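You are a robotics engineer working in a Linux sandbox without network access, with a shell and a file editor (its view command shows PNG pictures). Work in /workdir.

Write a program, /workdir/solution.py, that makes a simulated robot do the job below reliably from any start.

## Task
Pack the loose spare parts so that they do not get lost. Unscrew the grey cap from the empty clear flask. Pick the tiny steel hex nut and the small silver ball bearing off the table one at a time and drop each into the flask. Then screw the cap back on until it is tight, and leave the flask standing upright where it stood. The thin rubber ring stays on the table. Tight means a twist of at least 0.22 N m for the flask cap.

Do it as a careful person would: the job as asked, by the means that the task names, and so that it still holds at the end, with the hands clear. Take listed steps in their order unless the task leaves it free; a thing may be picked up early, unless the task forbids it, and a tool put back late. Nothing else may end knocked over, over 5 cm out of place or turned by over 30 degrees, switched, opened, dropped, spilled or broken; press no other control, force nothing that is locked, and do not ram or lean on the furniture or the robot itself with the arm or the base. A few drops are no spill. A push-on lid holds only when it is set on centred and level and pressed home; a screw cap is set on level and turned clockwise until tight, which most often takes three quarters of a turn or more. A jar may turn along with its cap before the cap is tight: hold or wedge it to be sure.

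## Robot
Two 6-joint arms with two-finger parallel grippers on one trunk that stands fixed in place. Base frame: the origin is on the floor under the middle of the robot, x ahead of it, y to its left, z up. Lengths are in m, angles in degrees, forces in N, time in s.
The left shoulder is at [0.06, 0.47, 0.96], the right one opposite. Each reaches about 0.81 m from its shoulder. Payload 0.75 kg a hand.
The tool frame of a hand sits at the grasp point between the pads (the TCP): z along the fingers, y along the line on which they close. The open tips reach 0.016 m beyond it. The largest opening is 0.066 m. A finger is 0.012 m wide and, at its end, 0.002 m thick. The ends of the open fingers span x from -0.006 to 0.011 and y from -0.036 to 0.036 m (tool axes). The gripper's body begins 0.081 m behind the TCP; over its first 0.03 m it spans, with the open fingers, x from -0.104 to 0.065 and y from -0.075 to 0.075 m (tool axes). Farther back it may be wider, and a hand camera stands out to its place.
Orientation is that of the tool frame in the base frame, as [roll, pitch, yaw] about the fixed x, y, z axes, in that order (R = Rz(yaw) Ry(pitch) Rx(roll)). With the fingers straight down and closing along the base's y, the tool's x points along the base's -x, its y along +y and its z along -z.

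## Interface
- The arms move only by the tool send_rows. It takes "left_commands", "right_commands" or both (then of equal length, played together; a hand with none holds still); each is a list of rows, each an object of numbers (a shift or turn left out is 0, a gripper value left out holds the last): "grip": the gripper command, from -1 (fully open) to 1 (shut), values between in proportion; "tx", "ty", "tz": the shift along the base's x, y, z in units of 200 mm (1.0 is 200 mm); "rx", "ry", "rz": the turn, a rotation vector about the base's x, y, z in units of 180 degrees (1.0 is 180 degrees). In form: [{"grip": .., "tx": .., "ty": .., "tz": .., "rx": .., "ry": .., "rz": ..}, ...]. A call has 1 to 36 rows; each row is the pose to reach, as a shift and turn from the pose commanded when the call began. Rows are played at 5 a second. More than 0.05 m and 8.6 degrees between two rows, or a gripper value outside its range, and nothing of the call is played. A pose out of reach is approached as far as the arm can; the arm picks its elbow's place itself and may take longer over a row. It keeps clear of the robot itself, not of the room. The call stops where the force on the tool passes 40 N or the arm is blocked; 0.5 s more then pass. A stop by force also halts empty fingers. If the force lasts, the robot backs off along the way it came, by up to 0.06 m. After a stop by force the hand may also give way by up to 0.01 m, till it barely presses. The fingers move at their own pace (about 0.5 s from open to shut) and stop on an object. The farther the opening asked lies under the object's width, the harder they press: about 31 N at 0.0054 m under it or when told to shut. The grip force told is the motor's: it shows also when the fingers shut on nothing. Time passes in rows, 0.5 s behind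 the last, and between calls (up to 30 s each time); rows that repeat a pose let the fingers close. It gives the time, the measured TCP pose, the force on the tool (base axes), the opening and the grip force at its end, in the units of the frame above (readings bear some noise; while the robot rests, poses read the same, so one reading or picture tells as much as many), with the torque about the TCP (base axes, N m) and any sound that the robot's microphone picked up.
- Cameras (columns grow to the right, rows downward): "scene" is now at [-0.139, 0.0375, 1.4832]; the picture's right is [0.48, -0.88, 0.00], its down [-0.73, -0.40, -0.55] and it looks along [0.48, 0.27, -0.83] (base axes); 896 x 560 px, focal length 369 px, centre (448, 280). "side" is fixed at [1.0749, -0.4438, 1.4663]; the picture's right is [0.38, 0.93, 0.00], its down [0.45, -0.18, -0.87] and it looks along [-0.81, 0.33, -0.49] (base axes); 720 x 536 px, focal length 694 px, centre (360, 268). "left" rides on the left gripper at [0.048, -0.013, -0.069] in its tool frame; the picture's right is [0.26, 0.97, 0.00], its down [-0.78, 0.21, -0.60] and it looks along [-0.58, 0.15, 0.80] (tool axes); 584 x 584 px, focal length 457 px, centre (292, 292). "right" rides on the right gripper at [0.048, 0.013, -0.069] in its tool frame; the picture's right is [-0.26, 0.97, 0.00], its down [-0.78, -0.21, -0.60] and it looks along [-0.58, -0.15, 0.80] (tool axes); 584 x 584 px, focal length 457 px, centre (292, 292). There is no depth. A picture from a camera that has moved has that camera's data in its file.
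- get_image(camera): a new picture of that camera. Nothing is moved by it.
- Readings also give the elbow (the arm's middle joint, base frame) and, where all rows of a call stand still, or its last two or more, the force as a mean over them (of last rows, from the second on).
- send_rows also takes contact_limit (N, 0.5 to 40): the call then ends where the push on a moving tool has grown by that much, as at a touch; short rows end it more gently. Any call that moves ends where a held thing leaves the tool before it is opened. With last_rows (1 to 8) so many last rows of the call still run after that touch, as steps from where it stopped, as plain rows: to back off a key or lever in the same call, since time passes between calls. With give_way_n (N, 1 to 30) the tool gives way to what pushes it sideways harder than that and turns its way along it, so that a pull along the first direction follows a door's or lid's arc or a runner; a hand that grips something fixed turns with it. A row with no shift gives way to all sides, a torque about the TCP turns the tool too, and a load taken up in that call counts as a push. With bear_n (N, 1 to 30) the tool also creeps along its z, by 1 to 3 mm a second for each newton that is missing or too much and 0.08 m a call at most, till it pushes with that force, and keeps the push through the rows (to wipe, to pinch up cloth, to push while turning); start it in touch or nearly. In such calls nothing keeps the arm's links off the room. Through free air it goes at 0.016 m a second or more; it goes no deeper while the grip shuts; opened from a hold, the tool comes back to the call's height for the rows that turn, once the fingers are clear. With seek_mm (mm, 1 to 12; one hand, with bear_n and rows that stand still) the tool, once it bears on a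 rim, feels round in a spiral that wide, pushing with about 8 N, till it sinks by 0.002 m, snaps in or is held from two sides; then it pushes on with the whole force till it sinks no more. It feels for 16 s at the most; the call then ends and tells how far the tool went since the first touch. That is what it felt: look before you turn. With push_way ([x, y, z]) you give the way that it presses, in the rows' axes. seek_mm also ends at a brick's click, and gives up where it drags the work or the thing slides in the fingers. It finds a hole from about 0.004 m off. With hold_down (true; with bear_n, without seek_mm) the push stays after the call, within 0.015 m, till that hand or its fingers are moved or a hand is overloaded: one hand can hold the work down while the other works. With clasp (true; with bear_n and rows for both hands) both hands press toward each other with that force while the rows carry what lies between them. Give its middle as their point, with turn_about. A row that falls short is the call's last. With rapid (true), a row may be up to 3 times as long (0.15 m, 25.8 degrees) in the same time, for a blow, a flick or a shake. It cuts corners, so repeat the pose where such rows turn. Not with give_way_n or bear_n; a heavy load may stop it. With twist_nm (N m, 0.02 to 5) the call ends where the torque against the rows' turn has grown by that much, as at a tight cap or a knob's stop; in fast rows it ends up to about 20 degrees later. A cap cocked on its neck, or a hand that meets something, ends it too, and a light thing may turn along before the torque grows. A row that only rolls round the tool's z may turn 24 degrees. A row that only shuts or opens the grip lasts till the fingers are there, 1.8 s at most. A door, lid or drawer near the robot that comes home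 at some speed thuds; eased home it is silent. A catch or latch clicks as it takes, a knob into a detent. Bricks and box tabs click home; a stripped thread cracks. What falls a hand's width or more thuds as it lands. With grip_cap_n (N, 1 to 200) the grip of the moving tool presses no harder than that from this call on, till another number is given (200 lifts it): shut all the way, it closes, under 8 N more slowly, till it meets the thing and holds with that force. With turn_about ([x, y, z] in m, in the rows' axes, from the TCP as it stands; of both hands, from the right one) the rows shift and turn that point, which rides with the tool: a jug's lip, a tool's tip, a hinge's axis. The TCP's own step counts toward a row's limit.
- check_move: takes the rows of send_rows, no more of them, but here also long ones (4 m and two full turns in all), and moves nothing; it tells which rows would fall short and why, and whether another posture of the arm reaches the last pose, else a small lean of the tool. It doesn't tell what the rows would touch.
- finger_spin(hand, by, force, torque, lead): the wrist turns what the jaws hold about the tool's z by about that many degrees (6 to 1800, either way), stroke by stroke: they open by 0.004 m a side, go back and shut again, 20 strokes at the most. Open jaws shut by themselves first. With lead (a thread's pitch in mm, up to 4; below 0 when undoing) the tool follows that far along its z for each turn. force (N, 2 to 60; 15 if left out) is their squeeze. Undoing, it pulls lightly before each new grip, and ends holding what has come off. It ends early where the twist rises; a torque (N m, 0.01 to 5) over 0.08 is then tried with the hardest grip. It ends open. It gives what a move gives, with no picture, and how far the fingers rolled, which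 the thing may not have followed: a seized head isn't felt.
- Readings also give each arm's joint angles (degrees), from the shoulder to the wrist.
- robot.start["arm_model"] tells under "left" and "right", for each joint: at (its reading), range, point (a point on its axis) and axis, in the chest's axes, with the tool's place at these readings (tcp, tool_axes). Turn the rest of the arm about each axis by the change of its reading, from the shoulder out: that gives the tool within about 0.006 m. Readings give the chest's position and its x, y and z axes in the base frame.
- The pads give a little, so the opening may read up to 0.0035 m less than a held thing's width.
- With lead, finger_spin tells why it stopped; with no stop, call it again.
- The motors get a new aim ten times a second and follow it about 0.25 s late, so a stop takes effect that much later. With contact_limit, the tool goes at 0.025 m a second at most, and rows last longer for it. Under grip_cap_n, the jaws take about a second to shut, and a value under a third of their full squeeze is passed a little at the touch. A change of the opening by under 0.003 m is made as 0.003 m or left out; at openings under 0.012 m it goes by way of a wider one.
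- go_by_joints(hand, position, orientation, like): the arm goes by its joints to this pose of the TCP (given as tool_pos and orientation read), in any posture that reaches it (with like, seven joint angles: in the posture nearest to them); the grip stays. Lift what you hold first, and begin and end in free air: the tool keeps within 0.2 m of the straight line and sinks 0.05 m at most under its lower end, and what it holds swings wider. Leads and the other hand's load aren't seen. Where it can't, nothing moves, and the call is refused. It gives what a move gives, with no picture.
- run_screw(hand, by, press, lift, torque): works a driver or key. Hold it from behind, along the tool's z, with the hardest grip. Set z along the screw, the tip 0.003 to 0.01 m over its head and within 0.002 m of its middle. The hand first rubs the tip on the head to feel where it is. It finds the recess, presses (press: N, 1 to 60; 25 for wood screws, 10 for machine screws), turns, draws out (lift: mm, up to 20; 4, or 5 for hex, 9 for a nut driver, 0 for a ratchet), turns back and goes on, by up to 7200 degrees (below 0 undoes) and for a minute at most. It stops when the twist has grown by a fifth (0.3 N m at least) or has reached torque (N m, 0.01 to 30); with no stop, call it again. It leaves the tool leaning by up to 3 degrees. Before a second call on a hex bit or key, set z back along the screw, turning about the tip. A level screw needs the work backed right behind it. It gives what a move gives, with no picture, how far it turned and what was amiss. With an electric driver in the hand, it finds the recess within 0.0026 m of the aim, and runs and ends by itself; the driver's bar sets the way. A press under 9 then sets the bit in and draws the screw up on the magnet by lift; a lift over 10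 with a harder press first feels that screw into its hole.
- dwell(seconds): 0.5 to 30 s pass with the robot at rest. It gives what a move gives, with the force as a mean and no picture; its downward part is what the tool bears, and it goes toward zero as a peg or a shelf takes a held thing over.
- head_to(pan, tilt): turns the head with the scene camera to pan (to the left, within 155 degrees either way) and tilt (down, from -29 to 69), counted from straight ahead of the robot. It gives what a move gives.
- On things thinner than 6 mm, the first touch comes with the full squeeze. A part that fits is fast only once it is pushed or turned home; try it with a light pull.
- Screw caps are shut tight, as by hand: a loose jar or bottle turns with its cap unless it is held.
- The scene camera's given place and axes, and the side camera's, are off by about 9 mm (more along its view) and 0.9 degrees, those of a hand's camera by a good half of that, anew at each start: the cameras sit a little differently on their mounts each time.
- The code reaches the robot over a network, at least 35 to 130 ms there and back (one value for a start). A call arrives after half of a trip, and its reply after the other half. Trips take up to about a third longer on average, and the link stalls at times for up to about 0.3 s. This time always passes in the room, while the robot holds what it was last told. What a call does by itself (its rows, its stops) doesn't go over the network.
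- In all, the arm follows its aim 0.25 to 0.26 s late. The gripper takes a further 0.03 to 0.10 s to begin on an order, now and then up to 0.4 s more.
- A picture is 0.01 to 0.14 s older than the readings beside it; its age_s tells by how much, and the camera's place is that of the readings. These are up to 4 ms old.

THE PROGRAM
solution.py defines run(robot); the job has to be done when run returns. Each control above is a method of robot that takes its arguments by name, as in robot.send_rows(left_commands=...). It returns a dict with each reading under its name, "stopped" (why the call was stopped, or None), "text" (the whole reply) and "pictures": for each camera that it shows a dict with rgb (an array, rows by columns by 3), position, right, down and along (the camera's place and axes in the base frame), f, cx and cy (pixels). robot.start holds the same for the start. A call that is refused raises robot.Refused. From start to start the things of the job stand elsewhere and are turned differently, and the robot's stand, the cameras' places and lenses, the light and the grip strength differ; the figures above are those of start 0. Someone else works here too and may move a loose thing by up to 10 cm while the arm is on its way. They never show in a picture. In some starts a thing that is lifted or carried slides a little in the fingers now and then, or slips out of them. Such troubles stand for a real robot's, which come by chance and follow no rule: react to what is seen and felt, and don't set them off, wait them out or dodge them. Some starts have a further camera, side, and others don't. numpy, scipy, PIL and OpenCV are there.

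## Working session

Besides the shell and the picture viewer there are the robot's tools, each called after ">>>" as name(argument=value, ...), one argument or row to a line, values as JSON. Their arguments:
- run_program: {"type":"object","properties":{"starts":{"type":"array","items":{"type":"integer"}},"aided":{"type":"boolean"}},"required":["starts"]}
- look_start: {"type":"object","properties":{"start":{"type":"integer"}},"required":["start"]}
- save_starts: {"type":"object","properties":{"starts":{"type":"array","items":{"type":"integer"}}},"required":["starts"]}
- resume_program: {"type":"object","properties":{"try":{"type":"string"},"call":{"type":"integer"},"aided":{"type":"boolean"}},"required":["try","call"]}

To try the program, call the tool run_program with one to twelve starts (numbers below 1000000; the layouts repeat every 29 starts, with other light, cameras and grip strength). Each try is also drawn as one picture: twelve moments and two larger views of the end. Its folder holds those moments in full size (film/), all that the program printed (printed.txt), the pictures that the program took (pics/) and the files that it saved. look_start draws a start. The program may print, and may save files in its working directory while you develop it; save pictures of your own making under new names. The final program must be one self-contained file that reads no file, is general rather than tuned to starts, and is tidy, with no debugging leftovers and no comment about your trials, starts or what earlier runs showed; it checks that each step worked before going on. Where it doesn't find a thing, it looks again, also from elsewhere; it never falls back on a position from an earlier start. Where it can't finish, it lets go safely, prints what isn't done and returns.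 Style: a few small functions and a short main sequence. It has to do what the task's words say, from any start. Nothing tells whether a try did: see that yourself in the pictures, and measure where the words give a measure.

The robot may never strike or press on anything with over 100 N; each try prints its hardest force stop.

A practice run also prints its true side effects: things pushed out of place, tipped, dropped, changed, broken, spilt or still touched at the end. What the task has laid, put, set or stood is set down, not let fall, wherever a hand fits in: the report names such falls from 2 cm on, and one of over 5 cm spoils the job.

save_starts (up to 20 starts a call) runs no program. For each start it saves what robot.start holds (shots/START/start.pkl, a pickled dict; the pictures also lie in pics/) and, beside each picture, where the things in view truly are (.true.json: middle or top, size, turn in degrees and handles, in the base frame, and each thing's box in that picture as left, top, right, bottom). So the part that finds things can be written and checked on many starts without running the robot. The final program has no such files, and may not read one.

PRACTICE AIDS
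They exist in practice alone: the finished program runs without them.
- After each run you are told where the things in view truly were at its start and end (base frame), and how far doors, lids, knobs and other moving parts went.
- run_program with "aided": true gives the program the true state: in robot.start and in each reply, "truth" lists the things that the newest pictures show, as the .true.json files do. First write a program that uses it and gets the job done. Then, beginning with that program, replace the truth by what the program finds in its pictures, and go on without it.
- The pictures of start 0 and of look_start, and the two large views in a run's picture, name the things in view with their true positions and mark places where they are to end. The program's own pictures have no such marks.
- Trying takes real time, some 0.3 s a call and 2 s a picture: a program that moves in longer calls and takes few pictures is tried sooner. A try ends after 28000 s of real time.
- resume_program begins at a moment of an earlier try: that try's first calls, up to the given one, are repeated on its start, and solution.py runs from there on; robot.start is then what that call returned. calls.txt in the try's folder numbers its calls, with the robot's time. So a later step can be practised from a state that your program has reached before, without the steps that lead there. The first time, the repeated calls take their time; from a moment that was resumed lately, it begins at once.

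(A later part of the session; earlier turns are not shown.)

```bash
cd /workdir; cat dev/p1_motion.py dev/p2_vision.py
```

```text
"""Packs a hex nut and a ball bearing into a screw-capped flask.

One arm holds the flask from the side while the other works the cap from above. The joints are
soft and read a few degrees off, so the arms first calibrate themselves from their own pictures,
and each grasp is steered by the camera of the hand that makes it. Lengths in m, angles in rad.
"""
import contextlib
import itertools
from collections import namedtuple

import cv2
import numpy as np
from scipy.spatial.transform import Rotation

UP = np.array([0.0, 0.0, 1.0])
SIDES = ("left", "right")
JOINTS = [0, 1, 3, 4, 5, 6]   # the third entry of a joint reading is a dummy
FULL_OPEN = 0.066
PARK = np.radians([0, -25, 100, 0, 105, 0])
SURVEY = np.radians([[9, -24, 119, 19, 46, 27], [37, 11, 73, 9, 47, 113], [69, -11, 94, 8, 77, 39],
                     [57, -30, 99, -3, 106, 50], [58, -14, 108, -51, 101, -22], [54, -16, 101, -22, 112, -34],
                     [60, 19, 48, -17, 92, 12], [15, 6, 79, 24, 108, 33]])

# The hand in its tool frame: spheres (x, y, z, radius) that cover it, the corners of a finger
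# (y counted from its inner face), and the leading corners of both open fingers.
HAND = np.array([[0.004, 0.034, 0.007, 0.009], [0.003, 0.04, -0.015, 0.014], [0, 0.046, -0.045, 0.024],
                 [0, 0.055, -0.085, 0.033], [0, 0, -0.1, 0.05], [0.045, 0, -0.09, 0.03], [-0.055, 0, -0.11, 0.035],
                 [-0.095, 0, -0.11, 0.04], [0, 0, -0.15, 0.05]])
HAND = np.r_[HAND, HAND[:4] * [1, -1, 1, 1]]
FINGER = np.array([[0.0087, 0, 0.016], [0.0087, 0.002, 0.016], [0, 0, 0.016],
                   [0.022, 0, -0.05], [0.022, 0.03, -0.05], [-0.022, 0, -0.05], [-0.022, 0.03, -0.05]])
TIPS = np.array([[0.0086, -0.033, 0.016], [0.0086, 0.033, 0.016]])

# A thing is known by the radii of its round edges, at a level over its foot, and by bare table around it.
Thing = namedtuple("Thing", "name width height level rings alone")
FLASK = Thing("flask", 0.048, 0.177, 0.1395, (0.0189, 0.022), False)
CAP = Thing("cap", 0.044, 0.036, 0.036, (0.0218,), False)
BEARING = Thing("bearing", 0.028, 0.008, 0.0085, (0.0052, 0.008, 0.0116, 0.014), False)
NUT = Thing("nut", 0.011, 0.005, 0.005, (0.0052,), True)
RING = Thing("ring", 0.022, 0.002, 0.002, (0.01,), True)
TABLE = 0.8     # about the height of the table top; each thing's own foot is measured
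RIM = 0.174     # height of the flask's mouth
SEAT = 0.141    # height of the tight cap's foot

# How a thing is taken: at what height over its foot, by what point of the tool, with what opening, and
# how far back along the fingers the hand stops to look.
Grasp = namedtuple("Grasp", "height point opening backs")
GRASPS = {FLASK: Grasp(0.087, np.array([0.0025, 0, 0.004]), FULL_OPEN, (0.1, 0.055)),
          CAP: Grasp(0.0, np.array([0, 0, 0.025]), FULL_OPEN, (0.07, 0.038)),
          BEARING: Grasp(0.0, np.array([0.0055, 0, 0.016]), 0.048, (0.12, 0.025)),
          NUT: Grasp(0.0, np.array([0.0055, 0, 0.014]), 0.03, (0.12, 0.025))}
SIDEWAYS = np.radians(81)   # lean of the hand that holds the flask
WOUND = np.radians(160)     # yaw of the hand that is ready for a full stroke of the cap
STROKE = np.radians(166)    # the wrist turns this far to either side
BENT = np.radians(50)       # with a straighter elbow, the joints' friction reads as a great force
FIRM = 0.3                  # N m of twist that count as tight, with a margin for the wrist's friction
ASIDES = 0.0014 * np.array([[0, 0, 0], [0, 0, 0], [1, 0, 0], [-1, 0, 0], [0, 1, 0], [0, -1, 0]])
LEANS = np.radians([0, 10, 20, 30, 40, 50, 60])
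YAWS = np.radians([0, 30, -30, 60, -60, 90, -90, 120, -120, 155, -155])


class Trouble(Exception):
    """A step did not work."""


def unit(v):
    return np.asarray(v, float) / np.linalg.norm(v)


def apart(a, b):
    """Distance as seen from above."""
    return np.linalg.norm(np.asarray(a)[..., :2] - np.asarray(b)[..., :2], axis=-1)


def turn(vector):
    """Rotation matrix of a rotation vector."""
    return cv2.Rodrigues(np.asarray(vector, float))[0]


def turn_vector(matrix):
    return Rotation.from_matrix(matrix).as_rotvec()


# ---------------------------------------------------------------- arms

class Arm:
    """Kinematics and motion of one arm. Its poses are true ones: readings plus calibrated offsets."""

    def __init__(self, rig, side, errors):
        model, chest = rig.robot.start["arm_model"][side], np.array(rig.robot.start["chest position"])
        self.rig, self.side = rig, side
        self.errors = errors      # joint offsets (6), camera shift (3) and turn (3)
        self.lead = np.zeros(6)   # how far the command stands ahead of each joint
        self.load = None          # the thing in its fingers,
        self.point = self.lean = None   # the point of the tool where that sits, and the lean it was taken with
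        self.at = np.radians(model["at"])[JOINTS]
        self.axes = np.array([unit(model["axis"][j]) for j in JOINTS])
        self.points = np.array(model["point"])[JOINTS] + chest
        self.limits = np.radians(model["range"])[JOINTS].T
        self.tcp = np.array(model["tcp"]) + chest
        self.frame = Rotation.from_matrix(np.transpose(model["tool_axes"])).as_matrix()
        self.shoulder = self.points[1]
        self.sense = np.sign(self.axes[5] @ self.frame[:, 2])   # the last joint's way that turns a cap shut
        self.read(rig.robot.start)

    def chain(self, q):
        """Tool pose for these joint angles, with the joints' axes and points."""
        rot, shift, axes, points = np.eye(3), np.zeros(3), [], []
        for axis, point, angle in zip(self.axes, self.points, q - self.at):
            axes.append(rot @ axis)
            points.append(rot @ point + shift)
            step = turn(axis * angle)
            shift, rot = shift + rot @ (point - step @ point), rot @ step
        return rot @ self.tcp + shift, rot @ self.frame, np.array(axes), np.array(points)

    def invert(self, p, rot, q):
        """Joint angles near q whose chain gives this pose, or None."""
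        for _ in range(30):
            p0, rot0, axes, points = self.chain(q)
            miss = np.r_[p - p0, turn_vector(rot @ rot0.T)]
            if np.abs(miss).max() < 2e-5:
                return q
            jac = np.hstack([np.cross(axes, p0 - points), axes]).T
            step = np.linalg.solve(jac.T @ jac + 1e-5 * np.eye(6), jac.T @ miss)
            q = np.clip(q + step * min(1, 0.3 / np.abs(step).max()), self.limits[0] - 0.1, self.limits[1] + 0.1)
        return None

    def read(self, reply):
        rough = np.radians(reply[self.side + "_joint angles"])[JOINTS]
        rot = Rotation.from_euler("xyz", reply[self.side + "_orientation"], degrees=True).as_matrix()
        fine = self.invert(np.array(reply[self.side + "_tool_pos"]), rot, rough)
        self.q = fine if fine is not None and np.abs(fine - rough).max() < 0.004 else rough
        self.width = reply[self.side + "_grip_width"]
        self.force = np.array(reply[self.side + "_wrist_force"])
        self.twist = float(np.dot(reply[self.side + "_wrist_torque"], rot[:, 2]))

    def pose(self, q=None):
        return self.chain((self.q if q is None else q) + self.errors[:6])[:2]

    def spheres(self, q):
        """Middles and radii of spheres that cover hand and forearm."""
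        p, rot, _, points = self.chain(q + self.errors[:6])
        return np.r_[p + HAND[:, :3] @ rot.T, np.linspace(points[4], points[2], 6)], np.r_[HAND[:, 3], [0.045] * 6]

    def solve(self, p, rot, seed):
        """Joint readings at which the tool truly has this pose, or None if it is out of easy reach."""
        true = self.invert(p, rot, seed + self.errors[:6])
        if true is None:
            return None
        q = true - self.errors[:6]
        return q if np.all((q > self.limits[0] + 0.05) & (q < self.limits[1] - 0.05)) and q[2] > 0.5 else None

    def posture(self, target, point, lean, yaw):
        """Joint readings that bring a point of the tool to the target, or None.

        The fingers point down, then lean toward the heading of the target from the shoulder plus the yaw."""
        heading = np.arctan2(*(target - self.shoulder)[1::-1])
        rot = turn(UP * (heading + yaw)) @ turn([0, np.pi - lean, 0])
        seed = np.array([heading * self.axes[0, 2], 0.2, 1.3, 0, 1.3 - lean * 1.2, -self.sense * yaw])
        return self.solve(target - rot @ point, rot, seed)

    def levers(self, q):
        """Lever of the arm's weight about each joint."""
        p, _, axes, points = self.chain(q)
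        return -np.cross(axes, (p + points[4]) / 2 - points)[:, 2]

    def friction(self, q):
        """How far the command leads each joint while it slides."""
        return np.radians([0.15, 0.25 + 1.7 * abs(self.levers(q)[1]), 0.35, 0.13, 0.22, 0.13])

    def aim(self, q):
        """The command that carries the arm's weight at q."""
        return q - np.radians([0, 2.8, 1.5, 0, 0, 0]) * self.levers(q)

    def steps(self, start, end, pace):
        """Joint angles on the straight way from start to end that lie at most a row apart."""
        poses = [self.chain(q)[:2] for q in np.linspace(start, end, 5)]
        size = max(max(np.linalg.norm(a[0] - b[0]) / 0.04, np.linalg.norm(turn_vector(a[1] @ b[1].T)) / 0.135)
                   for a, b in zip(poses, poses[1:]))
        return list(np.linspace(start, end, 2 + int(4 * size / pace))[1:])

    def follow(self, path, opening=None, rest=1, pace=1.0, **limits):
        """Moves through these joint readings, leading each joint by its friction. Tells if a limit ended the move."""
        lead, last, aims = self.lead, self.q, [self.aim(self.q) + self.lead]
        for q in path:
            way = np.sign(q - last) * (np.abs(q - last) > 5e-4)
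            lead, last = np.where(way == 0, lead, way * np.maximum(self.friction(q), way * lead)), q
            aims += self.steps(aims[-1], self.aim(q) + lead, pace)
        poses = [self.chain(aim)[:2] for aim in aims + aims[-1:] * rest]
        for first in range(0, len(poses) - 1, 36):
            (p0, rot0), *ahead = poses[first:first + 37]
            rows = [dict(zip(("tx", "ty", "tz", "rx", "ry", "rz"), map(float, np.r_[(p - p0) / 0.2, turn_vector(rot @ rot0.T) / np.pi])))
                    for p, rot in ahead]
            if opening is not None:
                rows[0]["grip"] = 1 - 2 * min(opening / FULL_OPEN, 1)
            stopped = self.rig.call("send_rows", **{self.side + "_commands": rows}, **limits)["stopped"]
            if stopped:
                self.lead = np.zeros(6)
                if not limits:
                    raise Trouble(f"the {self.side} arm was {stopped}")
                return True
        stuck = self.friction(self.q) * 1.15 + np.radians(0.12)
        self.lead = np.clip(aims[-1] - self.aim(self.q), -stuck, stuck)
        return False

    def line(self, p, rot=None, step=0.012, **options):
        """Moves the tool along a straight line, by about this step a row."""
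        p0, rot0 = self.pose()
        change = np.zeros(3) if rot is None else turn_vector(rot @ rot0.T)
        count = 1 + int(max(np.linalg.norm(p - p0) / step, np.linalg.norm(change) / 0.09))
        path = [self.q]
        for part in np.arange(1, count + 1) / count:
            path.append(self.solve(p0 + part * (p - p0), turn(part * change) @ rot0, path[-1]))
            if path[-1] is None:
                raise Trouble(f"the {self.side} arm does not reach {np.round(p, 3)}")
        return self.follow(path[1:], **options)

    def settle(self, p, rot, within=0.001):
        """Corrects what friction left of a move, with as few joints as will do."""
        least = np.radians([0.06, 0.3, 0.2, 0.15, 0.35, 0.3])
        weight = np.r_[1 / within, 1 / within, 400, 50, 50, 30]
        for _ in range(6):
            p0, rot0, axes, points = self.chain(self.q + self.errors[:6])
            miss = np.r_[p - p0, turn_vector(rot @ rot0.T)] * weight
            if max(np.hypot(*miss[:2]), abs(miss[2]), np.hypot(*miss[3:5])) < 1:
                return
            jac = np.hstack([np.cross(axes, p0 - points), axes]).T * weight[:, None]
            options = []
            for used in list(itertools.product((0, 1), repeat=6))[1:]:
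                step = np.linalg.lstsq(jac * used, miss, rcond=None)[0]
                step = np.sign(step) * np.maximum(np.abs(step), least) * used
                options.append((np.sum((miss - jac @ step) ** 2) + np.sum((jac * least * used / 2) ** 2), step))
            self.follow([self.q + min(options, key=lambda option: option[0])[1]], rest=0)

    def grip(self, opening):
        """Opens or shuts the fingers. A stop halts them, but it also eases the arm, so they get a second go."""
        try:
            self.follow([self.q], opening, rest=4)
        except Trouble:
            self.follow([self.q], opening, rest=4)


class Rig:
    """The robot with its calibration."""

    def __init__(self, robot):
        self.robot = robot
        self.errors = np.zeros(30)   # of the left arm (12), the right arm (12) and the scene camera (6)
        self.arms = [Arm(self, side, self.errors[12 * i:12 * i + 12]) for i, side in enumerate(SIDES)]

    def call(self, name, **arguments):
        try:
            reply = getattr(self.robot, name)(**arguments)
        except self.robot.Refused as refusal:
            raise Trouble(f"{name} was refused: {refusal}") from refusal
        for arm in self.arms:
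            arm.read(reply)
        return reply

    def other(self, arm):
        return self.arms[arm is self.arms[0]]

    def look(self, arm=None):
        """A new picture of a hand's camera, or of the scene camera."""
        camera = arm.side if arm else "scene"
        return View(self.robot.get_image(camera=camera)["pictures"][camera], arm.errors if arm else self.errors[24:], arm)

    def survey(self, count):
        """Pictures of the table from all sides, from well above all that stands on it; each count has other sides."""
        shift = [0, -9, 7][count % 3]
        self.call("head_to", pan=shift, tilt=45)
        views = [self.look()]
        for arm in self.arms:
            for q in SURVEY:
                arm.follow([q + np.radians([shift, 0, 0, 0, 0, 0])], rest=2)
                views.append(self.look(arm))
            arm.follow([PARK])
        return views


# ---------------------------------------------------------------- pictures

class Grid:
    """A square of points on a level plane."""

    def __init__(self, middle, reach, step):
        self.middle, self.step, self.count = np.array(middle, float), step, 2 * int(reach / step) + 1
        self.corner = self.middle - np.array([1, 1, 0]) * step * (self.count // 2)
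        rows, columns = np.indices((self.count, self.count))
        self.points = np.float32(self.corner + step * np.dstack([columns, rows, 0 * rows]))

    def sample(self, image, points):
        cells = np.clip(np.rint((points - self.corner) / self.step), 0, self.count - 1).astype(int)
        return image[cells[..., 1], cells[..., 0]]


class View:
    """A picture and the pose of its camera, which follows the calibration."""

    def __init__(self, picture, errors, arm=None):
        self.rgb, self.f, self.errors, self.arm = picture["rgb"], picture["f"], errors, arm
        self.grey = cv2.cvtColor(self.rgb, cv2.COLOR_RGB2GRAY)
        self.centre = np.array([picture["cx"], picture["cy"]]) - 0.5
        self.place = np.array(picture["position"])
        self.axes = Rotation.from_matrix(np.transpose([picture[k] for k in ("right", "down", "along")])).as_matrix()
        self.fingers, self.things = [], []   # outlines that hide part of the picture, in the tool's and the base's frame
        if arm:
            self.q = arm.q
            p, rot = arm.chain(arm.q)[:2]
            self.place, self.axes = rot.T @ (self.place - p), rot.T @ self.axes
            self.fingers = [(FINGER + [0, arm.width / 2, 0]) * [1, side, 1] for side in (1, -1)]

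    def mount(self):
        """The camera's pose on what carries it."""
        return self.place + self.errors[-6:-3], turn(self.errors[-3:]) @ self.axes

    def pose(self):
        place, axes = self.mount()
        p, rot = self.arm.pose(self.q) if self.arm else (np.zeros(3), np.eye(3))
        return p + rot @ place, rot @ axes

    def project(self, points, camera):
        seen = (points - camera[0]) @ camera[1]
        return seen[..., :2] / np.maximum(seen[..., 2:], 1e-3) * self.f + self.centre

    def clear(self, margin):
        """The part of the picture that is not hidden."""
        mask = np.ones(self.grey.shape, np.uint8)
        for outlines, camera in (self.fingers, self.mount()), (self.things, self.pose()):
            for outline in outlines:
                cv2.fillConvexPoly(mask, cv2.convexHull(np.int32(self.project(outline, camera))), 0)
        return cv2.erode(mask, np.ones((2 * margin + 1,) * 2))

    def overlook(self, thing, spot):
        """Leaves out of account what the thing at this spot covers."""
        angles = np.linspace(0, 2 * np.pi, 12)
        foot = spot + thing.width / 2 * np.c_[np.cos(angles), np.sin(angles), 0 * angles]
        self.things.append(np.r_[foot, foot + UP * thing.height])

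    def flatten(self, image, grid, height=0.0):
        """The image as seen from straight above, were all it shows at this height over the grid."""
        p, rot = self.pose()
        lens = np.array([[self.f, 0, self.centre[0]], [0, self.f, self.centre[1]], [0, 0, 1]])
        warp = lens @ rot.T @ np.c_[[grid.step, 0, 0], [0, grid.step, 0], grid.corner + UP * height - p]
        flat = cv2.warpPerspective(np.float32(image), warp, (grid.count,) * 2, flags=cv2.INTER_LINEAR | cv2.WARP_INVERSE_MAP)
        cells = np.arange(grid.count, dtype=np.float32)
        return flat * (cells * float(warp[2, 0]) + cells[:, None] * float(warp[2, 1]) > -warp[2, 2])

    def edges(self, grid, height):
        """Flattened edges as complex numbers (twice their direction, a strength up to 1), and where they count."""
        pixels = float(grid.step * self.f / np.linalg.norm(grid.middle + UP * height - self.pose()[0]))
        smooth = cv2.GaussianBlur(np.float32(self.rgb), (0, 0), 0.6 * max(1, pixels))
        red, green, blue = cv2.split(np.log(smooth + 0.12 * float(self.grey.mean())))
        total, power = 0, 0
        for channel in (red + green + blue) / 3, 4 * ((red + blue) / 2 - green):
            flat = cv2.GaussianBlur(self.flatten(channel, grid, height), (0, 0), 0.7)
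            jump = (cv2.Sobel(flat, -1, 1, 0) + 1j * cv2.Sobel(flat, -1, 0, 1)) * 0.3 * abs(1 + 1.2j / pixels)
            total, power = total + jump * jump, power + jump.real ** 2 + jump.imag ** 2
        seen = cv2.erode(self.flatten(self.clear(6), grid, height), np.ones((7, 7))) > 0.99
        return total / (power + 0.12 ** 2) * seen, seen


def spread(image, kernel):
    return cv2.filter2D(np.float32(image), -1, np.float32(kernel / np.abs(kernel).sum()), borderType=cv2.BORDER_CONSTANT)


def likeness(view, thing, grid):
    """How much of the thing's round edges shows for each grid point it might stand on, and how much of them could."""
    ray = view.pose()[0] - grid.middle
    foot = complex(*ray[:2]) / ray[2] * thing.height if thing.alone and grid.step < 0.001 else 1e-9
    half = int((thing.rings[-1] + 0.012 + abs(foot)) / grid.step)
    y, x = np.mgrid[-half:half + 1, -half:half + 1] * grid.step
    top = x + 1j * y
    outline = top - foot * np.clip((top / foot).real, 0, 1)   # close by, the side of a lone thing shows as well
    ring = sum(np.exp(2j * np.angle(way) - ((np.abs(way) - r) / max(0.0005, 0.7 * grid.step)) ** 2) / r
               for r in thing.rings for way in (top, outline))
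    edges, seen = view.edges(grid, thing.level)
    score = (spread(edges.real, ring.real) + spread(edges.imag, ring.imag)) * 2 / np.pi
    if thing.alone:
        score -= spread(np.abs(edges), np.abs(np.abs(outline) - thing.rings[-1] - 0.007) < 0.004)
    return score, spread(seen, np.abs(ring))


def search(views, thing, grid, allowed=True):
    """The grid point where the thing most likely stands, and how like it that looks."""
    total, weights = 0, 0.3
    for view in views:
        score, seen = likeness(view, thing, grid)
        away = grid.points - np.float32(view.pose()[0])
        sharp = np.minimum(1, 0.4 ** 2 / np.einsum("ijk,ijk->ij", away, away)) * (seen > 0.8)
        total, weights = total + sharp * cv2.dilate(score, disc(5)), weights + sharp
    total = cv2.GaussianBlur(total / weights, (0, 0), 1.2) * allowed
    return np.float64(grid.points[np.unravel_index(total.argmax(), total.shape)]), total.max()


def pinpoint(view, thing, guess):
    """Where exactly the thing stands, and how like it that looks. Its size in the picture tells its depth."""
    ray = view.pose()[0] - guess - UP * thing.level
    scores, points = [], []
    for rise in np.linspace(-0.009, 0.009, 13):
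        grid = Grid(guess + ray / ray[2] * rise, thing.rings[-1] + 0.018, 0.0004)
        near = apart(grid.points, grid.middle) < 0.006
        scores.append(likeness(view, thing, grid)[0][near] - 0.03 * (rise / 0.006) ** 2)
        points.append(grid.points[near])
    scores, points = np.concatenate(scores), np.concatenate(points)
    best = scores.argmax()
    weights = np.maximum(scores - 0.85 * scores[best], 1e-9) ** 2 * (np.linalg.norm(points - points[best], axis=1) < 0.007)
    return weights @ points / weights.sum(), scores[best]


def askew(view, spot, closing):
    """Angle from the closing direction to the nearest one across the nut's corners, where the pads hold it best."""
    grid = Grid(spot, 0.015, 0.0003)
    edges = view.edges(grid, NUT.level)[0][apart(grid.points, spot) < 0.0075]
    return np.angle(-np.sum(edges ** 3) / complex(*closing[:2]) ** 6) / 6


def change(before, after, spot):
    """By how much the flask's floor has changed between two pictures, where it has changed most."""
    grid = Grid(spot + UP * 0.006, 0.04, 0.001)
    ratio = np.log((after.flatten(after.grey, grid) + 10) / (before.flatten(before.grey, grid) + 10))
    return np.abs(cv2.GaussianBlur(ratio - np.median(ratio), (0, 0), 2))[apart(grid.points, spot) < 0.02].max()


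def largest(mask):
    """The largest connected part of a mask."""
    labels = cv2.connectedComponents(np.uint8(mask))[1]
    return labels == 1 + np.argmax(np.bincount(labels.ravel(), minlength=2)[1:])


def disc(size):
    return cv2.getStructuringElement(cv2.MORPH_ELLIPSE, (size, size))


def bare_table(view, grid):
    """Which grid points lie on the bare table top: the largest bright and even area in the picture."""
    bright = np.log(cv2.GaussianBlur(np.float32(view.rgb.min(axis=2)), (0, 0), 1) + 10)
    even = cv2.morphologyEx(bright, cv2.MORPH_GRADIENT, disc(3)) < 0.12
    flat = view.flatten(bright * even, grid)
    bare = largest(cv2.morphologyEx(np.uint8(flat > np.percentile(flat, 85) - 0.7), cv2.MORPH_OPEN, disc(11)))
    return cv2.morphologyEx(np.uint8(bare), cv2.MORPH_CLOSE, disc(25))
```

```bash
cd /workdir; cat dev/p3_cal.py dev/p4_bench.py
```

```text
# ---------------------------------------------------------------- calibration

def fingertips(view, brightest):
    """Pixels of the fingers' leading corners in a picture where only the fingers are dark."""
    corners = []
    for tip in TIPS:
        guess, beyond = view.project(np.array([tip, tip + [0.001, -0.01 * tip[1], 0.001]]), view.mount())
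        left, top = np.maximum(np.int32(guess) - 70, 0)
        patch = cv2.resize(np.float32(brightest[top:top + 140, left:left + 140]), None, fx=4, fy=4)
        dark = np.argwhere(largest(patch < np.percentile(patch, [3, 60]).mean()))[:, ::-1] / 4 - 0.375 + [left, top]
        along = dark @ unit(beyond - guess)
        corners.append(dark[along > along.max() - 1].mean(axis=0))
    return np.array(corners)


def features(view):
    """Rays to the picture's distinct spots, in the camera's axes, their descriptors and their sizes."""
    points, codes = cv2.SIFT_create(2500, contrastThreshold=0.01).detectAndCompute(view.grey, view.clear(12))
    if len(points) < 2:
        return np.ones((2, 3)), np.zeros((2, 128)), np.ones(2)
    rays = np.c_[(np.array([point.pt for point in points]) - 0.25 - view.centre) / view.f, np.ones(len(points))]
    rays /= np.linalg.norm(rays, axis=1, keepdims=True)
    return rays, np.sqrt(codes / codes.sum(axis=1, keepdims=True)), np.array([point.size for point in points])


def skew(a, b, base):
    """Angle by which rays a and b, from two places that lie base apart, fail to meet."""
    return np.sum(np.cross(a, b) * base, axis=-1) / np.sqrt(np.sum(np.cross(a, base) ** 2 + np.cross(b, base) ** 2, axis=-1))


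def matches(views):
    """Spots seen in two pictures: the numbers of both views, the rays of both and the spots' sizes."""
    found, pairs = [features(view) for view in views], []
    for i, j in itertools.combinations(range(len(views)), 2):
        (p, rot), (p2, rot2) = views[i].pose(), views[j].pose()
        unlike = 1 - found[i][1] @ found[j][1].T
        mate, two = unlike.argmin(axis=1), np.partition(unlike, 1, axis=1)[:, :2]
        a, b, size = found[i][0], found[j][0][mate], np.hypot(found[i][2], found[j][2][mate])
        good = (two[:, 0] < np.minimum(0.64 * two[:, 1], 0.18)) & (unlike.argmin(axis=0)[mate] == np.arange(len(mate)))
        good = np.flatnonzero(good & (np.abs(skew(a @ rot.T, b @ rot2.T, p2 - p)) < 0.12))
        if len(good) >= 10:
            fits = cv2.findEssentialMat((a / a[:, 2:])[good, :2], (b / b[:, 2:])[good, :2], np.eye(3), cv2.RANSAC, 0.999, 0.002)[1]
            if fits is not None and fits.sum() >= 10:
                pairs += [(i, j, a[k], b[k], size[k]) for k in good[fits.ravel() > 0][::1 + fits.sum() // 60]]
    if len(pairs) < 100:
        raise Trouble("the pictures have too little in common to calibrate the arms")
    return [np.array(column) for column in zip(*pairs)]


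def calibrate(rig, views):
    """Finds the joint offsets and camera mounts with which all pictures agree."""
    hands = [[view for view in views if view.arm is arm] for arm in rig.arms]
    tips = [(own[0], fingertips(own[0], np.max([view.grey for view in own], axis=0))) for own in hands]
    i, j, a, b, size = matches(views)
    usual = np.r_[np.tile([0.02, 0.008, 0.008, 0.05, 0.04, 0.04] + [0.004] * 3 + [0.008] * 3, 2), [0.01] * 3, [0.015] * 3]

    def misses(errors):
        rig.errors[:] = errors
        places, axes = map(np.array, zip(*[view.pose() for view in views]))
        rays = skew(np.einsum("nij,nj->ni", axes[i], a), np.einsum("nij,nj->ni", axes[j], b), places[j] - places[i])
        corners = np.ravel([view.project(TIPS, view.mount()) - seen for view, seen in tips])
        return np.r_[rays * views[-1].f / (1 + 0.15 * size), corners / 4]

    errors, trust = np.zeros(30), np.r_[np.ones(len(i)), [8] * 8]
    for scale in 20, 20, 8, 8, 3, 3, 1.5, 1, 1, 0.7, 0.5, 0.5:
        miss = misses(errors)
        weight = trust / (1 + (miss / scale) ** 2) / scale
        jac = np.transpose([misses(errors + nudge) - miss for nudge in 1e-6 * np.eye(30)]) / 1e-6
        errors -= np.linalg.lstsq(np.r_[jac * weight[:, None], np.diag(1 / usual)], np.r_[miss * weight, errors / usual], rcond=None)[0]
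    if np.median(np.abs(misses(errors))) > 0.6:
        raise Trouble("the arms could not be calibrated")


# ---------------------------------------------------------------- the table and the ways over it

def outside(value, low, high=np.inf):
    return np.maximum(np.maximum(low - value, value - high), 0)


class Bench:
    """Where the things stand, and where the arms have room."""

    def __init__(self, rig):
        self.rig, self.spots, self.packed, self.home = rig, {}, set(), None
        self.capped, self.unsure, self.surveys = True, True, 0
        self.grid = Grid([0.55, 0, TABLE], 0.65, 0.005)
        self.margin = None   # distance from the edge of the bare top
        self.stored = np.ones(self.grid.points.shape[:2])   # and from the bins on it

    def survey(self):
        """Finds all things anew. The first survey also calibrates the arms and maps the table."""
        views, self.surveys = self.rig.survey(self.surveys), self.surveys + 1
        if self.margin is None:
            calibrate(self.rig, views)
            bare, ahead = bare_table(views[0], self.grid), self.grid.points[..., 0]
            self.margin, self.stored = (cv2.distanceTransform(mask, cv2.DIST_L2, 5) * self.grid.step
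                                        for mask in (bare, bare | (ahead < ahead[bare > 0].min() + 0.2)))
        self.find(views)
        self.unsure = False

    def find(self, views):
        grid = Grid([0.55, 0, TABLE], 0.42, 0.0012)
        allowed = self.grid.sample(cv2.dilate(self.margin, disc(9)), grid.points) > 0
        spot, score = search(views, CAP, Grid(grid.middle + UP * SEAT, 0.42, grid.step), allowed)
        self.spots, self.capped = {}, score > 0.5
        if self.capped:
            self.note(CAP, spot)
        for thing, least in (FLASK, 0.24), (CAP, 0.4), (BEARING, 0.42), (RING, 0.25), (NUT, 0.05):
            if thing not in self.spots and thing not in self.packed:
                spot, score = search(views, thing, grid, allowed)
                if score > least:
                    self.note(thing, spot)
                    allowed = allowed & (apart(grid.points, spot) > thing.width / 2)
            if thing is CAP and CAP in self.spots:
                for view in views:
                    view.overlook(CAP, self.spots[CAP])

    def note(self, thing, spot):
        if self.capped and thing in (FLASK, CAP):
            self.spots[FLASK] = spot - UP * SEAT * (thing is CAP)
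            self.spots[CAP] = self.spots[FLASK] + UP * SEAT
        else:
            self.spots[thing] = spot

    def spot(self, thing):
        """The middle of the thing's foot."""
        if thing not in self.spots:
            raise Trouble(f"the {thing.name} was not found")
        return self.spots[thing]

    def sight(self, arm, thing):
        """Measures a thing's place anew with the hand's camera."""
        view, grid = self.rig.look(arm), Grid(self.spot(thing), 0.06, 0.0008)
        if thing is NUT and CAP in self.spots:
            view.overlook(CAP, self.spots[CAP])
        spot, score = pinpoint(view, thing, search([view], thing, grid, apart(grid.points, grid.middle) < 0.018)[0])
        if score < (0.42 if thing is BEARING else 0.25):
            raise Trouble(f"the {thing.name} is not where it was")
        self.note(thing, spot)
        return view

    def clearance(self, arm, q, ignored=()):
        """The least gap between the arm and the things, the bins, the table or the other arm."""
        middles, radii = arm.spheres(q)
        other = self.rig.other(arm)
        others, sizes = other.spheres(other.q)
        over = middles[:, 2] - TABLE
        gaps = [(np.linalg.norm(middles[:, None] - others, axis=2) - sizes).min(axis=1) + 0.02,
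                np.hypot(self.grid.sample(self.stored, middles) + 0.01, outside(over, 0, 0.13)),
                np.where(radii > 0.025, over + 0.01, 1)]
        for thing, spot in self.spots.items():
            if thing not in ignored:
                gaps.append(np.hypot(outside(apart(middles, spot), 0, thing.width / 2), outside(middles[:, 2], 0, spot[2] + thing.height)))
        return (np.min(gaps, axis=0) - radii).min()

    def plan(self, thing, spot, arms, leans=LEANS, yaws=YAWS, backs=None, ignored=()):
        """The arm, lean and yaw that have the most room to take or leave the thing at this spot."""
        grasp, options = GRASPS[thing], []
        for arm, lean, yaw in itertools.product(arms, leans, yaws):
            if abs(yaw) * lean < 0.6:
                path = [arm.posture(spot + UP * grasp.height, grasp.point + UP * back, lean, yaw) for back in (*(backs or grasp.backs), -0.005)]
                if all(q is not None and q[2] > 0.6 and q[4] > 0.15 for q in path):
                    room = min(0.03, *(self.clearance(arm, q, (thing, *ignored)) for q in path))
                    stretch = max(outside(q[2], BENT) for q in path)
                    if room > 0:
                        options.append((room - 0.012 * lean - 0.002 * abs(yaw) - 0.04 * stretch, arm, lean, yaw))
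        if not options:
            raise Trouble(f"no hand has room for the {thing.name} at {np.round(spot, 2)}")
        return max(options, key=lambda option: option[0])[1:]

    def travel(self, arm, goal, opening=None):
        """Moves the arm to these joint readings, high over all things."""
        def raised(q):
            for _ in range(40):
                middles, radii = arm.spheres(q)
                if min(middles[:, 2] - radii) > TABLE + 0.22 and self.clearance(arm, q) > 0.03:
                    break
                q = q + [0, -0.015, 0.01 * (q[2] < BENT), 0, 0, 0]
            return q
        for pace in 1, 0.8, 0.6:   # rows can stall where the wrist passes through straight
            arm.follow([*map(raised, np.linspace(arm.q, goal, 6)), goal], opening, rest=2, pace=pace)
            if np.abs(arm.q - goal).max() < 0.12:
                return
        raise Trouble(f"the {arm.side} arm does not get where it is sent")

    def crowding(self, thing, room):
        """For each grid point, by how much the thing would stand too near the table's edge or the other things."""
        gaps = [apart(self.grid.points, spot) + (other is RING) * room / 2
                for other, spot in self.spots.items() if other is not thing and not (self.capped and other is CAP)]
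        return 5 * outside(self.margin, 0.07) + sum(outside(gap, room) + 4 * outside(gap, room / 2) for gap in gaps)

    def station(self):
        """The arm that is to hold the flask, and a place where the other arm reaches its cap."""
        points, options = self.grid.points, []
        for holder in self.rig.arms:
            worker = self.rig.other(holder).shoulder
            cost = (apart(points, self.spot(FLASK)) + 2 * self.crowding(FLASK, 0.14)
                    + 9 * outside(apart(points, worker), 0.3, 0.47) + 5 * outside(apart(points, holder.shoulder), 0.52, 0.68))
            cost += 20 * sum(outside(apart(spot, holder.shoulder), 0.5, 0.76) for spot in (self.spot(FLASK), self.home) if spot is not None)
            if CAP in self.spots and not self.capped:
                cost += 20 * outside(apart(self.spot(CAP), worker), 0, 0.55)
            options.append((cost.min(), holder, np.float64(points.reshape(-1, 3)[cost.argmin()])))
        return min(options, key=lambda option: option[0])[1:]

    def cap_place(self, arm):
        """A spot for the cap within easy reach of the arm, with room around it."""
        points, other = self.grid.points, self.rig.other(arm)
        cost = (0.3 * apart(points, arm.pose()[0]) + self.crowding(CAP, 0.16) + outside(self.margin, 0.12)
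                + 3 * outside(apart(points, arm.shoulder), 0.3, 0.46) + outside(apart(points, other.pose()[0]), 0.16))
        return np.r_[points.reshape(-1, 3)[cost.argmin()][:2], self.spot(FLASK)[2]]
```

```bash
cd /workdir; cat dev/p5_job.py dev/trailer.py
```

```text
# ---------------------------------------------------------------- handling

def pose_for(arm, target, point, lean, yaw):
    q = arm.posture(target, point, lean, yaw)
    if q is None:
        raise Trouble(f"the {arm.side} arm does not reach {np.round(target, 2)}")
    return q


def shift(arm, way, **options):
    arm.line(arm.pose()[0] + way, **options)


def holds(arm):
    return arm.load is not None and -0.007 < arm.width - arm.load.width < 0.003


def check_hold(arm):
    if not holds(arm):
        raise Trouble(f"the {arm.load.name} is not in the {arm.side} hand")


def close_on(bench, arm, thing, lean):
    for opening in thing.width + 0.003, thing.width - 0.003, 0:
        arm.grip(opening)
    p, rot = arm.pose()
    arm.load, arm.lean = thing, lean
    arm.point = rot.T @ (bench.spot(thing) + UP * GRASPS[thing].height - p) * [1, 0, 1]
    check_hold(arm)


def take(bench, thing, arm, lean, yaw):
    """Steers the hand to the thing by its camera and closes it. Leaning fingers reach a little further."""
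    grasp = GRASPS[thing]
    point = grasp.point + 0.004 * np.sin(lean) * np.array([np.cos(lean), 0, -np.sin(lean)])

    def goal(back):
        return pose_for(arm, bench.spot(thing) + UP * grasp.height, point + UP * back, lean, yaw)

    far, near = grasp.backs
    bench.travel(arm, goal(far), grasp.opening)
    view = bench.sight(arm, thing)
    if thing is NUT:
        with contextlib.suppress(Trouble):
            yaw = bench.plan(NUT, bench.spot(NUT), [arm], [lean], [yaw + askew(view, bench.spot(NUT), arm.pose()[1][:, 1])])[2]
    arm.line(*arm.pose(goal(near)), rest=2)
    bench.sight(arm, thing)
    arm.settle(*arm.pose(goal(near)), within=0.0015)
    arm.line(*arm.pose(goal(0)), step=0.006)
    if thing is CAP:
        arm.settle(*arm.pose(goal(0)))
    close_on(bench, arm, thing, lean)


def back_off(arm, distance):
    shift(arm, -arm.pose()[1][:, 2] * distance, step=0.01, rest=2)


def let_go(arm):
    """Opens the hand and backs it away along its fingers."""
    arm.grip(GRASPS[arm.load].opening if arm.load else max(arm.width, 0.02))
    arm.load = None
    p, rot = arm.pose()
    if p[2] < TABLE + 0.22:
        with contextlib.suppress(Trouble):
            back_off(arm, 0.04 if rot[2, 2] < -0.3 else 0.06)


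def withdraw(bench, arm):
    let_go(arm)
    bench.travel(arm, PARK, FULL_OPEN)


def set_down(arm, p, rot, **limits):
    """Lowers the hand a little past the pose in which its load stands on the table. Tells how far over that it ends."""
    for _ in range(2):
        if arm.pose()[0][2] > p[2] + 0.002:
            arm.line(p - UP * 0.003, rot, step=0.004, **limits)
    check_hold(arm)
    return arm.pose()[0][2] - p[2]


def put_down(bench, arm):
    """Sets what the hand holds on its spot on the table."""
    spot = bench.spot(arm.load)
    _, lean, yaw = bench.plan(arm.load, spot, [arm], [arm.lean])
    bench.travel(arm, pose_for(arm, spot + UP * 0.03, arm.point, lean, yaw))
    set_down(arm, *arm.pose(pose_for(arm, spot, arm.point, lean, yaw)), contact_limit=20)


def carry(bench, holder, place):
    """Carries the flask low over the table and stands it on the place."""
    spot, grasp = np.r_[place[:2], bench.spot(FLASK)[2]], GRASPS[FLASK]
    if apart(spot, bench.spot(FLASK)) > 0.008:
        p, rot = holder.pose(pose_for(holder, spot + UP * grasp.height, holder.point, SIDEWAYS, 0))
        shift(holder, UP * 0.016, step=0.005)
        holder.line(p + UP * 0.016, rot)
        slid = set_down(holder, p, rot)
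        p, rot = holder.pose()
        bench.note(FLASK, np.r_[(p + rot @ holder.point)[:2], spot[2]])
        if slid > 0.006:
            shift(holder, UP * 1.5 * slid)   # takes the pressure off before the fingers open
            holder.grip(FULL_OPEN)
            take(bench, FLASK, holder, SIDEWAYS, 0)


def hold_flask(bench):
    """One arm takes the flask to where the other can work on it. Gives both arms."""
    holder, place = bench.station()
    take(bench, FLASK, holder, SIDEWAYS, 0)
    if bench.home is None:
        bench.home = bench.spot(FLASK)
    carry(bench, holder, place)
    return holder, bench.rig.other(holder)


def roll(arm, angle, **options):
    """Turns the hand about its fingers, as far as its range allows: an angle over 0 shuts a cap."""
    end = np.clip(arm.q[5] + angle * arm.sense, -STROKE, STROKE)
    return arm.follow([np.r_[arm.q[:5], end]], **options)


def regrip(arm, way):
    """Takes the cap anew, ready for a full stroke that way."""
    arm.grip(FULL_OPEN)
    roll(arm, -way * 2 * STROKE)
    arm.grip(0)
    check_hold(arm)


def unscrew(holder, worker):
    """Turns the cap until it comes up without the flask."""
    roll(worker, -0.7, pace=0.5)
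    if worker.twist > FIRM:
        raise Trouble("the flask turns along with its cap")
    for _ in range(4):
        roll(worker, -2 * STROKE, pace=0.8)
        low, held = worker.pose()[0], holder.pose()[0]
        shift(worker, UP * 0.018, step=0.004)
        if worker.pose()[0][2] > low[2] + 0.011 and holder.pose()[0][2] < held[2] + 0.002:
            return
        worker.line(low)
        regrip(worker, -1)
    raise Trouble("the cap does not come off")


def sight_held_cap(bench, arm):
    """Measures where the cap's foot is in the fingers, and the lean that levels it: it may have slid or swung."""
    view, (p, rot) = bench.rig.look(arm), arm.pose()
    view.fingers = []
    spot, score = max((pinpoint(view, CAP, p + rot @ arm.point - UP * slide) for slide in (0, 0.01)), key=lambda fit: fit[1])
    if score < 0.3:
        raise Trouble("the cap is askew in the fingers")
    grid, feet = Grid(spot, 0.035, 0.0003), spot + np.linspace(-0.006, 0.006, 41)[:, None] * rot[:, 0]
    foot = feet[grid.sample(likeness(view, CAP._replace(level=0), grid)[0], feet).argmax()]
    axis = rot.T @ (foot - spot - UP * CAP.height)
    arm.point, arm.lean = rot.T @ (foot - p), np.arctan2(axis[0], axis[2])


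def seat_cap(bench, worker):
    """Lowers the cap over the flask's neck; where it meets the rim instead, lifts it and tries a little aside."""
    def goal(gap, aside=0):
        return pose_for(worker, bench.spot(FLASK) + UP * (RIM + gap) + aside, worker.point, worker.lean, WOUND)

    def sinks(gap, aside):
        p, rot = worker.pose(goal(gap, aside))
        worker.line(p, rot, step=0.003)
        return worker.pose()[0][2] < p[2] + 0.005

    bench.travel(worker, goal(0.03))
    for aside in ASIDES:
        for gap in 0.015, 0.005:
            check_hold(worker)
            sight_held_cap(bench, worker)
            bench.sight(worker, FLASK)
            worker.line(*worker.pose(goal(gap, aside)), rest=2)
        worker.settle(*worker.pose(goal(0.004, aside)), within=0.0007)
        if sinks(-0.009, aside) and sinks(SEAT - RIM + 0.003, aside):
            return
        worker.line(*worker.pose(goal(0.02)), step=0.005, rest=2)
    raise Trouble("the cap does not go on the neck")


def tighten(worker):
    """Turns the cap briskly until it resists, then in nudges until it resists firmly."""
    shift(worker, -UP * 0.003)
    resists, firm = False, 0
    for _ in range(50):
        if worker.q[5] * worker.sense > STROKE - 0.05:
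            regrip(worker, 1)
        if resists:
            roll(worker, 0.05)
            resists, firm = -worker.twist > 0.2, firm + 1 if -worker.twist > FIRM else 0
            if firm == 3 or -worker.twist > 1.5 * FIRM:
                return
        else:
            resists = roll(worker, 0.9, pace=0.5, twist_nm=0.2) or -worker.twist > 0.17
    raise Trouble("the cap does not get tight")


# ---------------------------------------------------------------- the job

def open_flask(bench):
    if bench.capped:
        holder, worker = hold_flask(bench)
        take(bench, CAP, worker, 0, -WOUND)
        unscrew(holder, worker)
        bench.capped = False
        bench.note(CAP, bench.cap_place(worker))
        back_off(worker, 0.035)
        put_down(bench, worker)
        withdraw(bench, worker)
        withdraw(bench, holder)


def drop_in(bench, arm):
    """Lets the part in the hand fall into the flask's mouth. Tells whether it is then seen on the flask's floor."""
    part = arm.load
    _, lean, yaw = bench.plan(part, bench.spot(FLASK) + UP * (RIM + 0.02), [arm], LEANS[:-1], backs=[0.06], ignored=[FLASK])
    over = RIM + 0.007 + part.width / 2 * np.sin(abs(lean - arm.lean))

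    def goal(height, back=0):
        return pose_for(arm, bench.spot(FLASK) + UP * height, arm.point + UP * back, lean, yaw)

    bench.travel(arm, goal(FLASK.level, 0.11))
    bench.sight(arm, FLASK)
    arm.line(*arm.pose(goal(FLASK.level, 0.08)), rest=2)
    before = bench.rig.look()
    bench.sight(arm, FLASK)
    arm.line(*arm.pose(goal(over + 0.006)))
    arm.settle(*arm.pose(goal(over)))
    check_hold(arm)
    let_go(arm)
    return change(before, bench.rig.look(), bench.spot(FLASK)) > 0.1


def pack(bench, part):
    if bench.capped:
        raise Trouble("the flask is shut")
    if part not in bench.packed:
        arm, lean, yaw = bench.plan(part, bench.spot(part), bench.rig.arms)
        take(bench, part, arm, lean, yaw)
        back_off(arm, 0.035)
        check_hold(arm)
        if not drop_in(bench, arm):
            raise Trouble(f"the {part.name} is not seen in the flask")
        bench.packed.add(part)
        del bench.spots[part]
        bench.travel(arm, PARK, FULL_OPEN)


def close_flask(bench):
    holder, worker = hold_flask(bench)
    if not bench.capped:
        take(bench, CAP, *bench.plan(CAP, bench.spot(CAP), [worker], [0]))
        back_off(worker, 0.03)
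        seat_cap(bench, worker)
        bench.capped = True
        bench.note(FLASK, bench.spot(FLASK))
        let_go(worker)
    take(bench, CAP, worker, 0, WOUND)
    tighten(worker)
    withdraw(bench, worker)


def bring_home(bench):
    """Stands the flask where it first stood, and sees that it stays there with the hand open."""
    holder = next((arm for arm in bench.rig.arms if arm.load is FLASK), None)
    if holder is None:
        holder = bench.station()[0]
        take(bench, FLASK, holder, SIDEWAYS, 0)
    carry(bench, holder, bench.home)
    let_go(holder)
    bench.sight(holder, FLASK)
    bench.travel(holder, PARK)
    if apart(bench.spot(FLASK), bench.home) > 0.02:
        raise Trouble("the flask is not at its place")


def recover(bench):
    """Sets down what the hands hold and parks the arms, the one that may hold the flask last."""
    for arm in sorted(bench.rig.arms, key=lambda arm: arm.load is FLASK):
        if holds(arm) and arm.load is not FLASK and not (arm.load is CAP and bench.capped):
            put_down(bench, arm)
        withdraw(bench, arm)


def attempt(bench, step, *things):
    """Does a step; when it goes wrong, clears the hands, looks at everything anew and tries again."""
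    for _ in range(5):
        try:
            if bench.unsure:
                recover(bench)
                bench.survey()
            step(bench, *things)
            return True
        except Trouble as trouble:
            print(f"{trouble}; looking again")
            bench.unsure = True
    return False


def run(robot):
    bench = Bench(Rig(robot))
    steps = {"unscrew the cap": [open_flask], "pack the nut": [pack, NUT], "pack the bearing": [pack, BEARING],
             "screw the cap on tight": [close_flask], "stand the flask at its place": [bring_home]}
    undone = [name for name, step in steps.items() if not attempt(bench, *step)]
    if bench.unsure:
        with contextlib.suppress(Trouble):
            recover(bench)
    print("Not done: " + ", ".join(undone) if undone else "The job is done.")


# ======== development logging (not part of the final program)
import pickle as _pickle, traceback as _tb, time as _time
np.set_printoptions(precision=4, suppress=True, linewidth=200)
_LOG = []; _STATES = {}; _RUN = run; _T = {}; _B = []
_N = {'flask': 'water flask', 'cap': 'flask cap', 'bearing': 'small ball bearing', 'nut': 'steel nut', 'ring': 'o-ring'}
class _Log:
    def __init__(s, robot): s.r = robot; s.start = robot.start; s.Refused = robot.Refused; _LOG.append(('start', {}, robot.start))
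    def __getattr__(s, n):
        f = getattr(s.r, n)
        def g(**k):
            o = f(**k); _LOG.append((n, k, o))
            _T.update({t['name']: t for t in o.get('truth', [])})
            if _B: b = _B[0]; _STATES[len(_LOG) - 1] = dict(spots={t.name: p for t, p in b.spots.items()}, packed=[t.name for t in b.packed], capped=b.capped, home=b.home,
                arms=[(a.load and a.load.name, getattr(a, 'lean', 0), getattr(a, 'point', None)) for a in b.rig.arms])
            if o.get('stopped'): _p('  STOP', o['stopped'])
            if 'out of reach' in o.get('text', ''): _p('  SHORT', o['text'][o['text'].index('out of reach'):][:160].split('\n')[0])
            if 'heard' in o.get('text', ''): _p('  ', o['text'][o['text'].index('heard'):][:60].split('\n')[0])
            return o
        return g
_F = open('log.txt', 'w')
def _p(*a): print(len(_LOG) - 1, *a, flush=True, file=_F)
def _true(thing):
    t = _T.get(_N[thing.name]); return None if t is None else np.r_[t['centre'][:2], t['foot_top_z'][0]]
def _off(thing, p):
    t = _true(thing); return '' if t is None else 'off %s tilt %s' % (((p - t) * 1e3).round(1), _T[_N[thing.name]]['tilt'])
def _arm(a): return '%s %s w %.4f F %s tw %.2f q7 %.0f' % (a.side[0], a.pose()[0], a.width, a.force, a.twist, np.degrees(a.q[5]))
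def _wrap(owner, name, after=None, before=None):
    get = (lambda: owner[name]) if isinstance(owner, dict) else (lambda: getattr(owner, name))
    try: f = get()
    except (KeyError, AttributeError): return
    def g(*a, **k):
        if before: before(*a, **k)
        r = f(*a, **k)
        if after: after(r, *a, **k)
        return r
    g.__name__ = name
    owner.__setitem__(name, g) if isinstance(owner, dict) else setattr(owner, name, g)
_G = globals()
_wrap(Bench, '__init__', lambda r, b, *a: _B.append(b))
_wrap(_G, 'calibrate', lambda r, rig, v: np.save('errors.npy', rig.errors))
_wrap(_G, 'search', lambda r, v, t, *a: len(v) > 1 and _p('search', t.name, r[0], '%.2f' % r[1], _off(t, r[0])))
_wrap(_G, 'pinpoint', lambda r, v, t, *a, **k: _p('  pin', v.arm.side[0], t.name, r[0], '%.2f' % r[1], _off(t, r[0])))
_wrap(_G, 'askew', lambda r, *a: _p('  askew %.0f' % np.degrees(r)))
_wrap(_G, 'change', lambda r, *a: _p('  change %.3f' % r))
_wrap(_G, 'sight_held_cap', lambda r, b, a: _p('  held', (a.point * 1e3).round(1), 'lean %.1f' % np.degrees(a.lean)))
_wrap(_G, 'set_down', lambda r, *a, **k: _p('  set_down %.1f' % (r * 1e3)))
_wrap(_G, 'tighten', lambda r, a: _p('  tight', _arm(a)))
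_wrap(Bench, 'plan', lambda r, b, t, *a, **k: _p('plan', t.name, r[0].side, np.degrees(r[1:]).round()))
_wrap(Bench, 'station', lambda r, b: _p('station', r[0].side, r[1]))
_wrap(Arm, 'grip', lambda r, a, o: _p('  grip %.3f' % o, _arm(a)))
_wrap(Arm, 'line', lambda r, a, p, *x, **k: _p('  line', ((a.pose()[0] - p) * 1e3).round(1), _arm(a)))
_wrap(Arm, 'settle', lambda r, a, p, *x, **k: _p('  settle', ((a.pose()[0] - p) * 1e3).round(1)))
_wrap(_G, 'roll', lambda r, a, *x, **k: _p('  roll', r, _arm(a)))
for _n in 'open_flask pack close_flask bring_home recover put_down carry withdraw'.split():
    _wrap(_G, _n, before=lambda *a, _n=_n, **k: _p('==' + _n, *[getattr(x, 'name', getattr(x, 'side', '')) for x in a[1:]]))
_wrap(Trouble, '__init__', lambda r, t, *a: _p('!! TROUBLE', *a))
def run(robot):
    try: (_G.get('_MAIN') or _RUN)(_Log(robot))
    except Exception: _tb.print_exc(file=__import__('sys').stdout)
    finally:
        _p('end; sim time', [o['time'] for n, k, o in _LOG if 'time' in o][-1], 'cpu %.0f' % _time.process_time())
        for n, k, o in _LOG:
            for c in o.get('pictures', {}).values(): c['rgb'] = cv2.imencode('.png', np.ascontiguousarray(c['rgb']))[1] if _G.get('_KEEP', 1) else None
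        _pickle.dump(_LOG, open('log.pkl', 'wb'))
        if _B: _pickle.dump((_STATES, _B[0].margin, _B[0].stored), open('states.pkl', 'wb'))
def _resume(robot, folder, call):
    if 'arm_model' not in robot.start: robot.start['arm_model'] = _pickle.load(open(folder + '/log.pkl', 'rb'))[0][2]['arm_model']
    b = Bench(Rig(robot)); b.rig.errors[:] = np.load(folder + '/errors.npy'); np.save('errors.npy', b.rig.errors)
    S, b.margin, b.stored = _pickle.load(open(folder + '/states.pkl', 'rb')); S = S[call + 1]; TH = {t.name: t for t in (FLASK, CAP, BEARING, NUT, RING)}
    b.spots = {TH[k]: v for k, v in S['spots'].items()}; b.packed = {TH[k] for k in S['packed']}; b.capped, b.home = S['capped'], S['home']; b.unsure = False
    for a, (l, lean, point) in zip(b.rig.arms, S['arms']): a.load, a.lean, a.point = TH.get(l), lean, point
    return b
```

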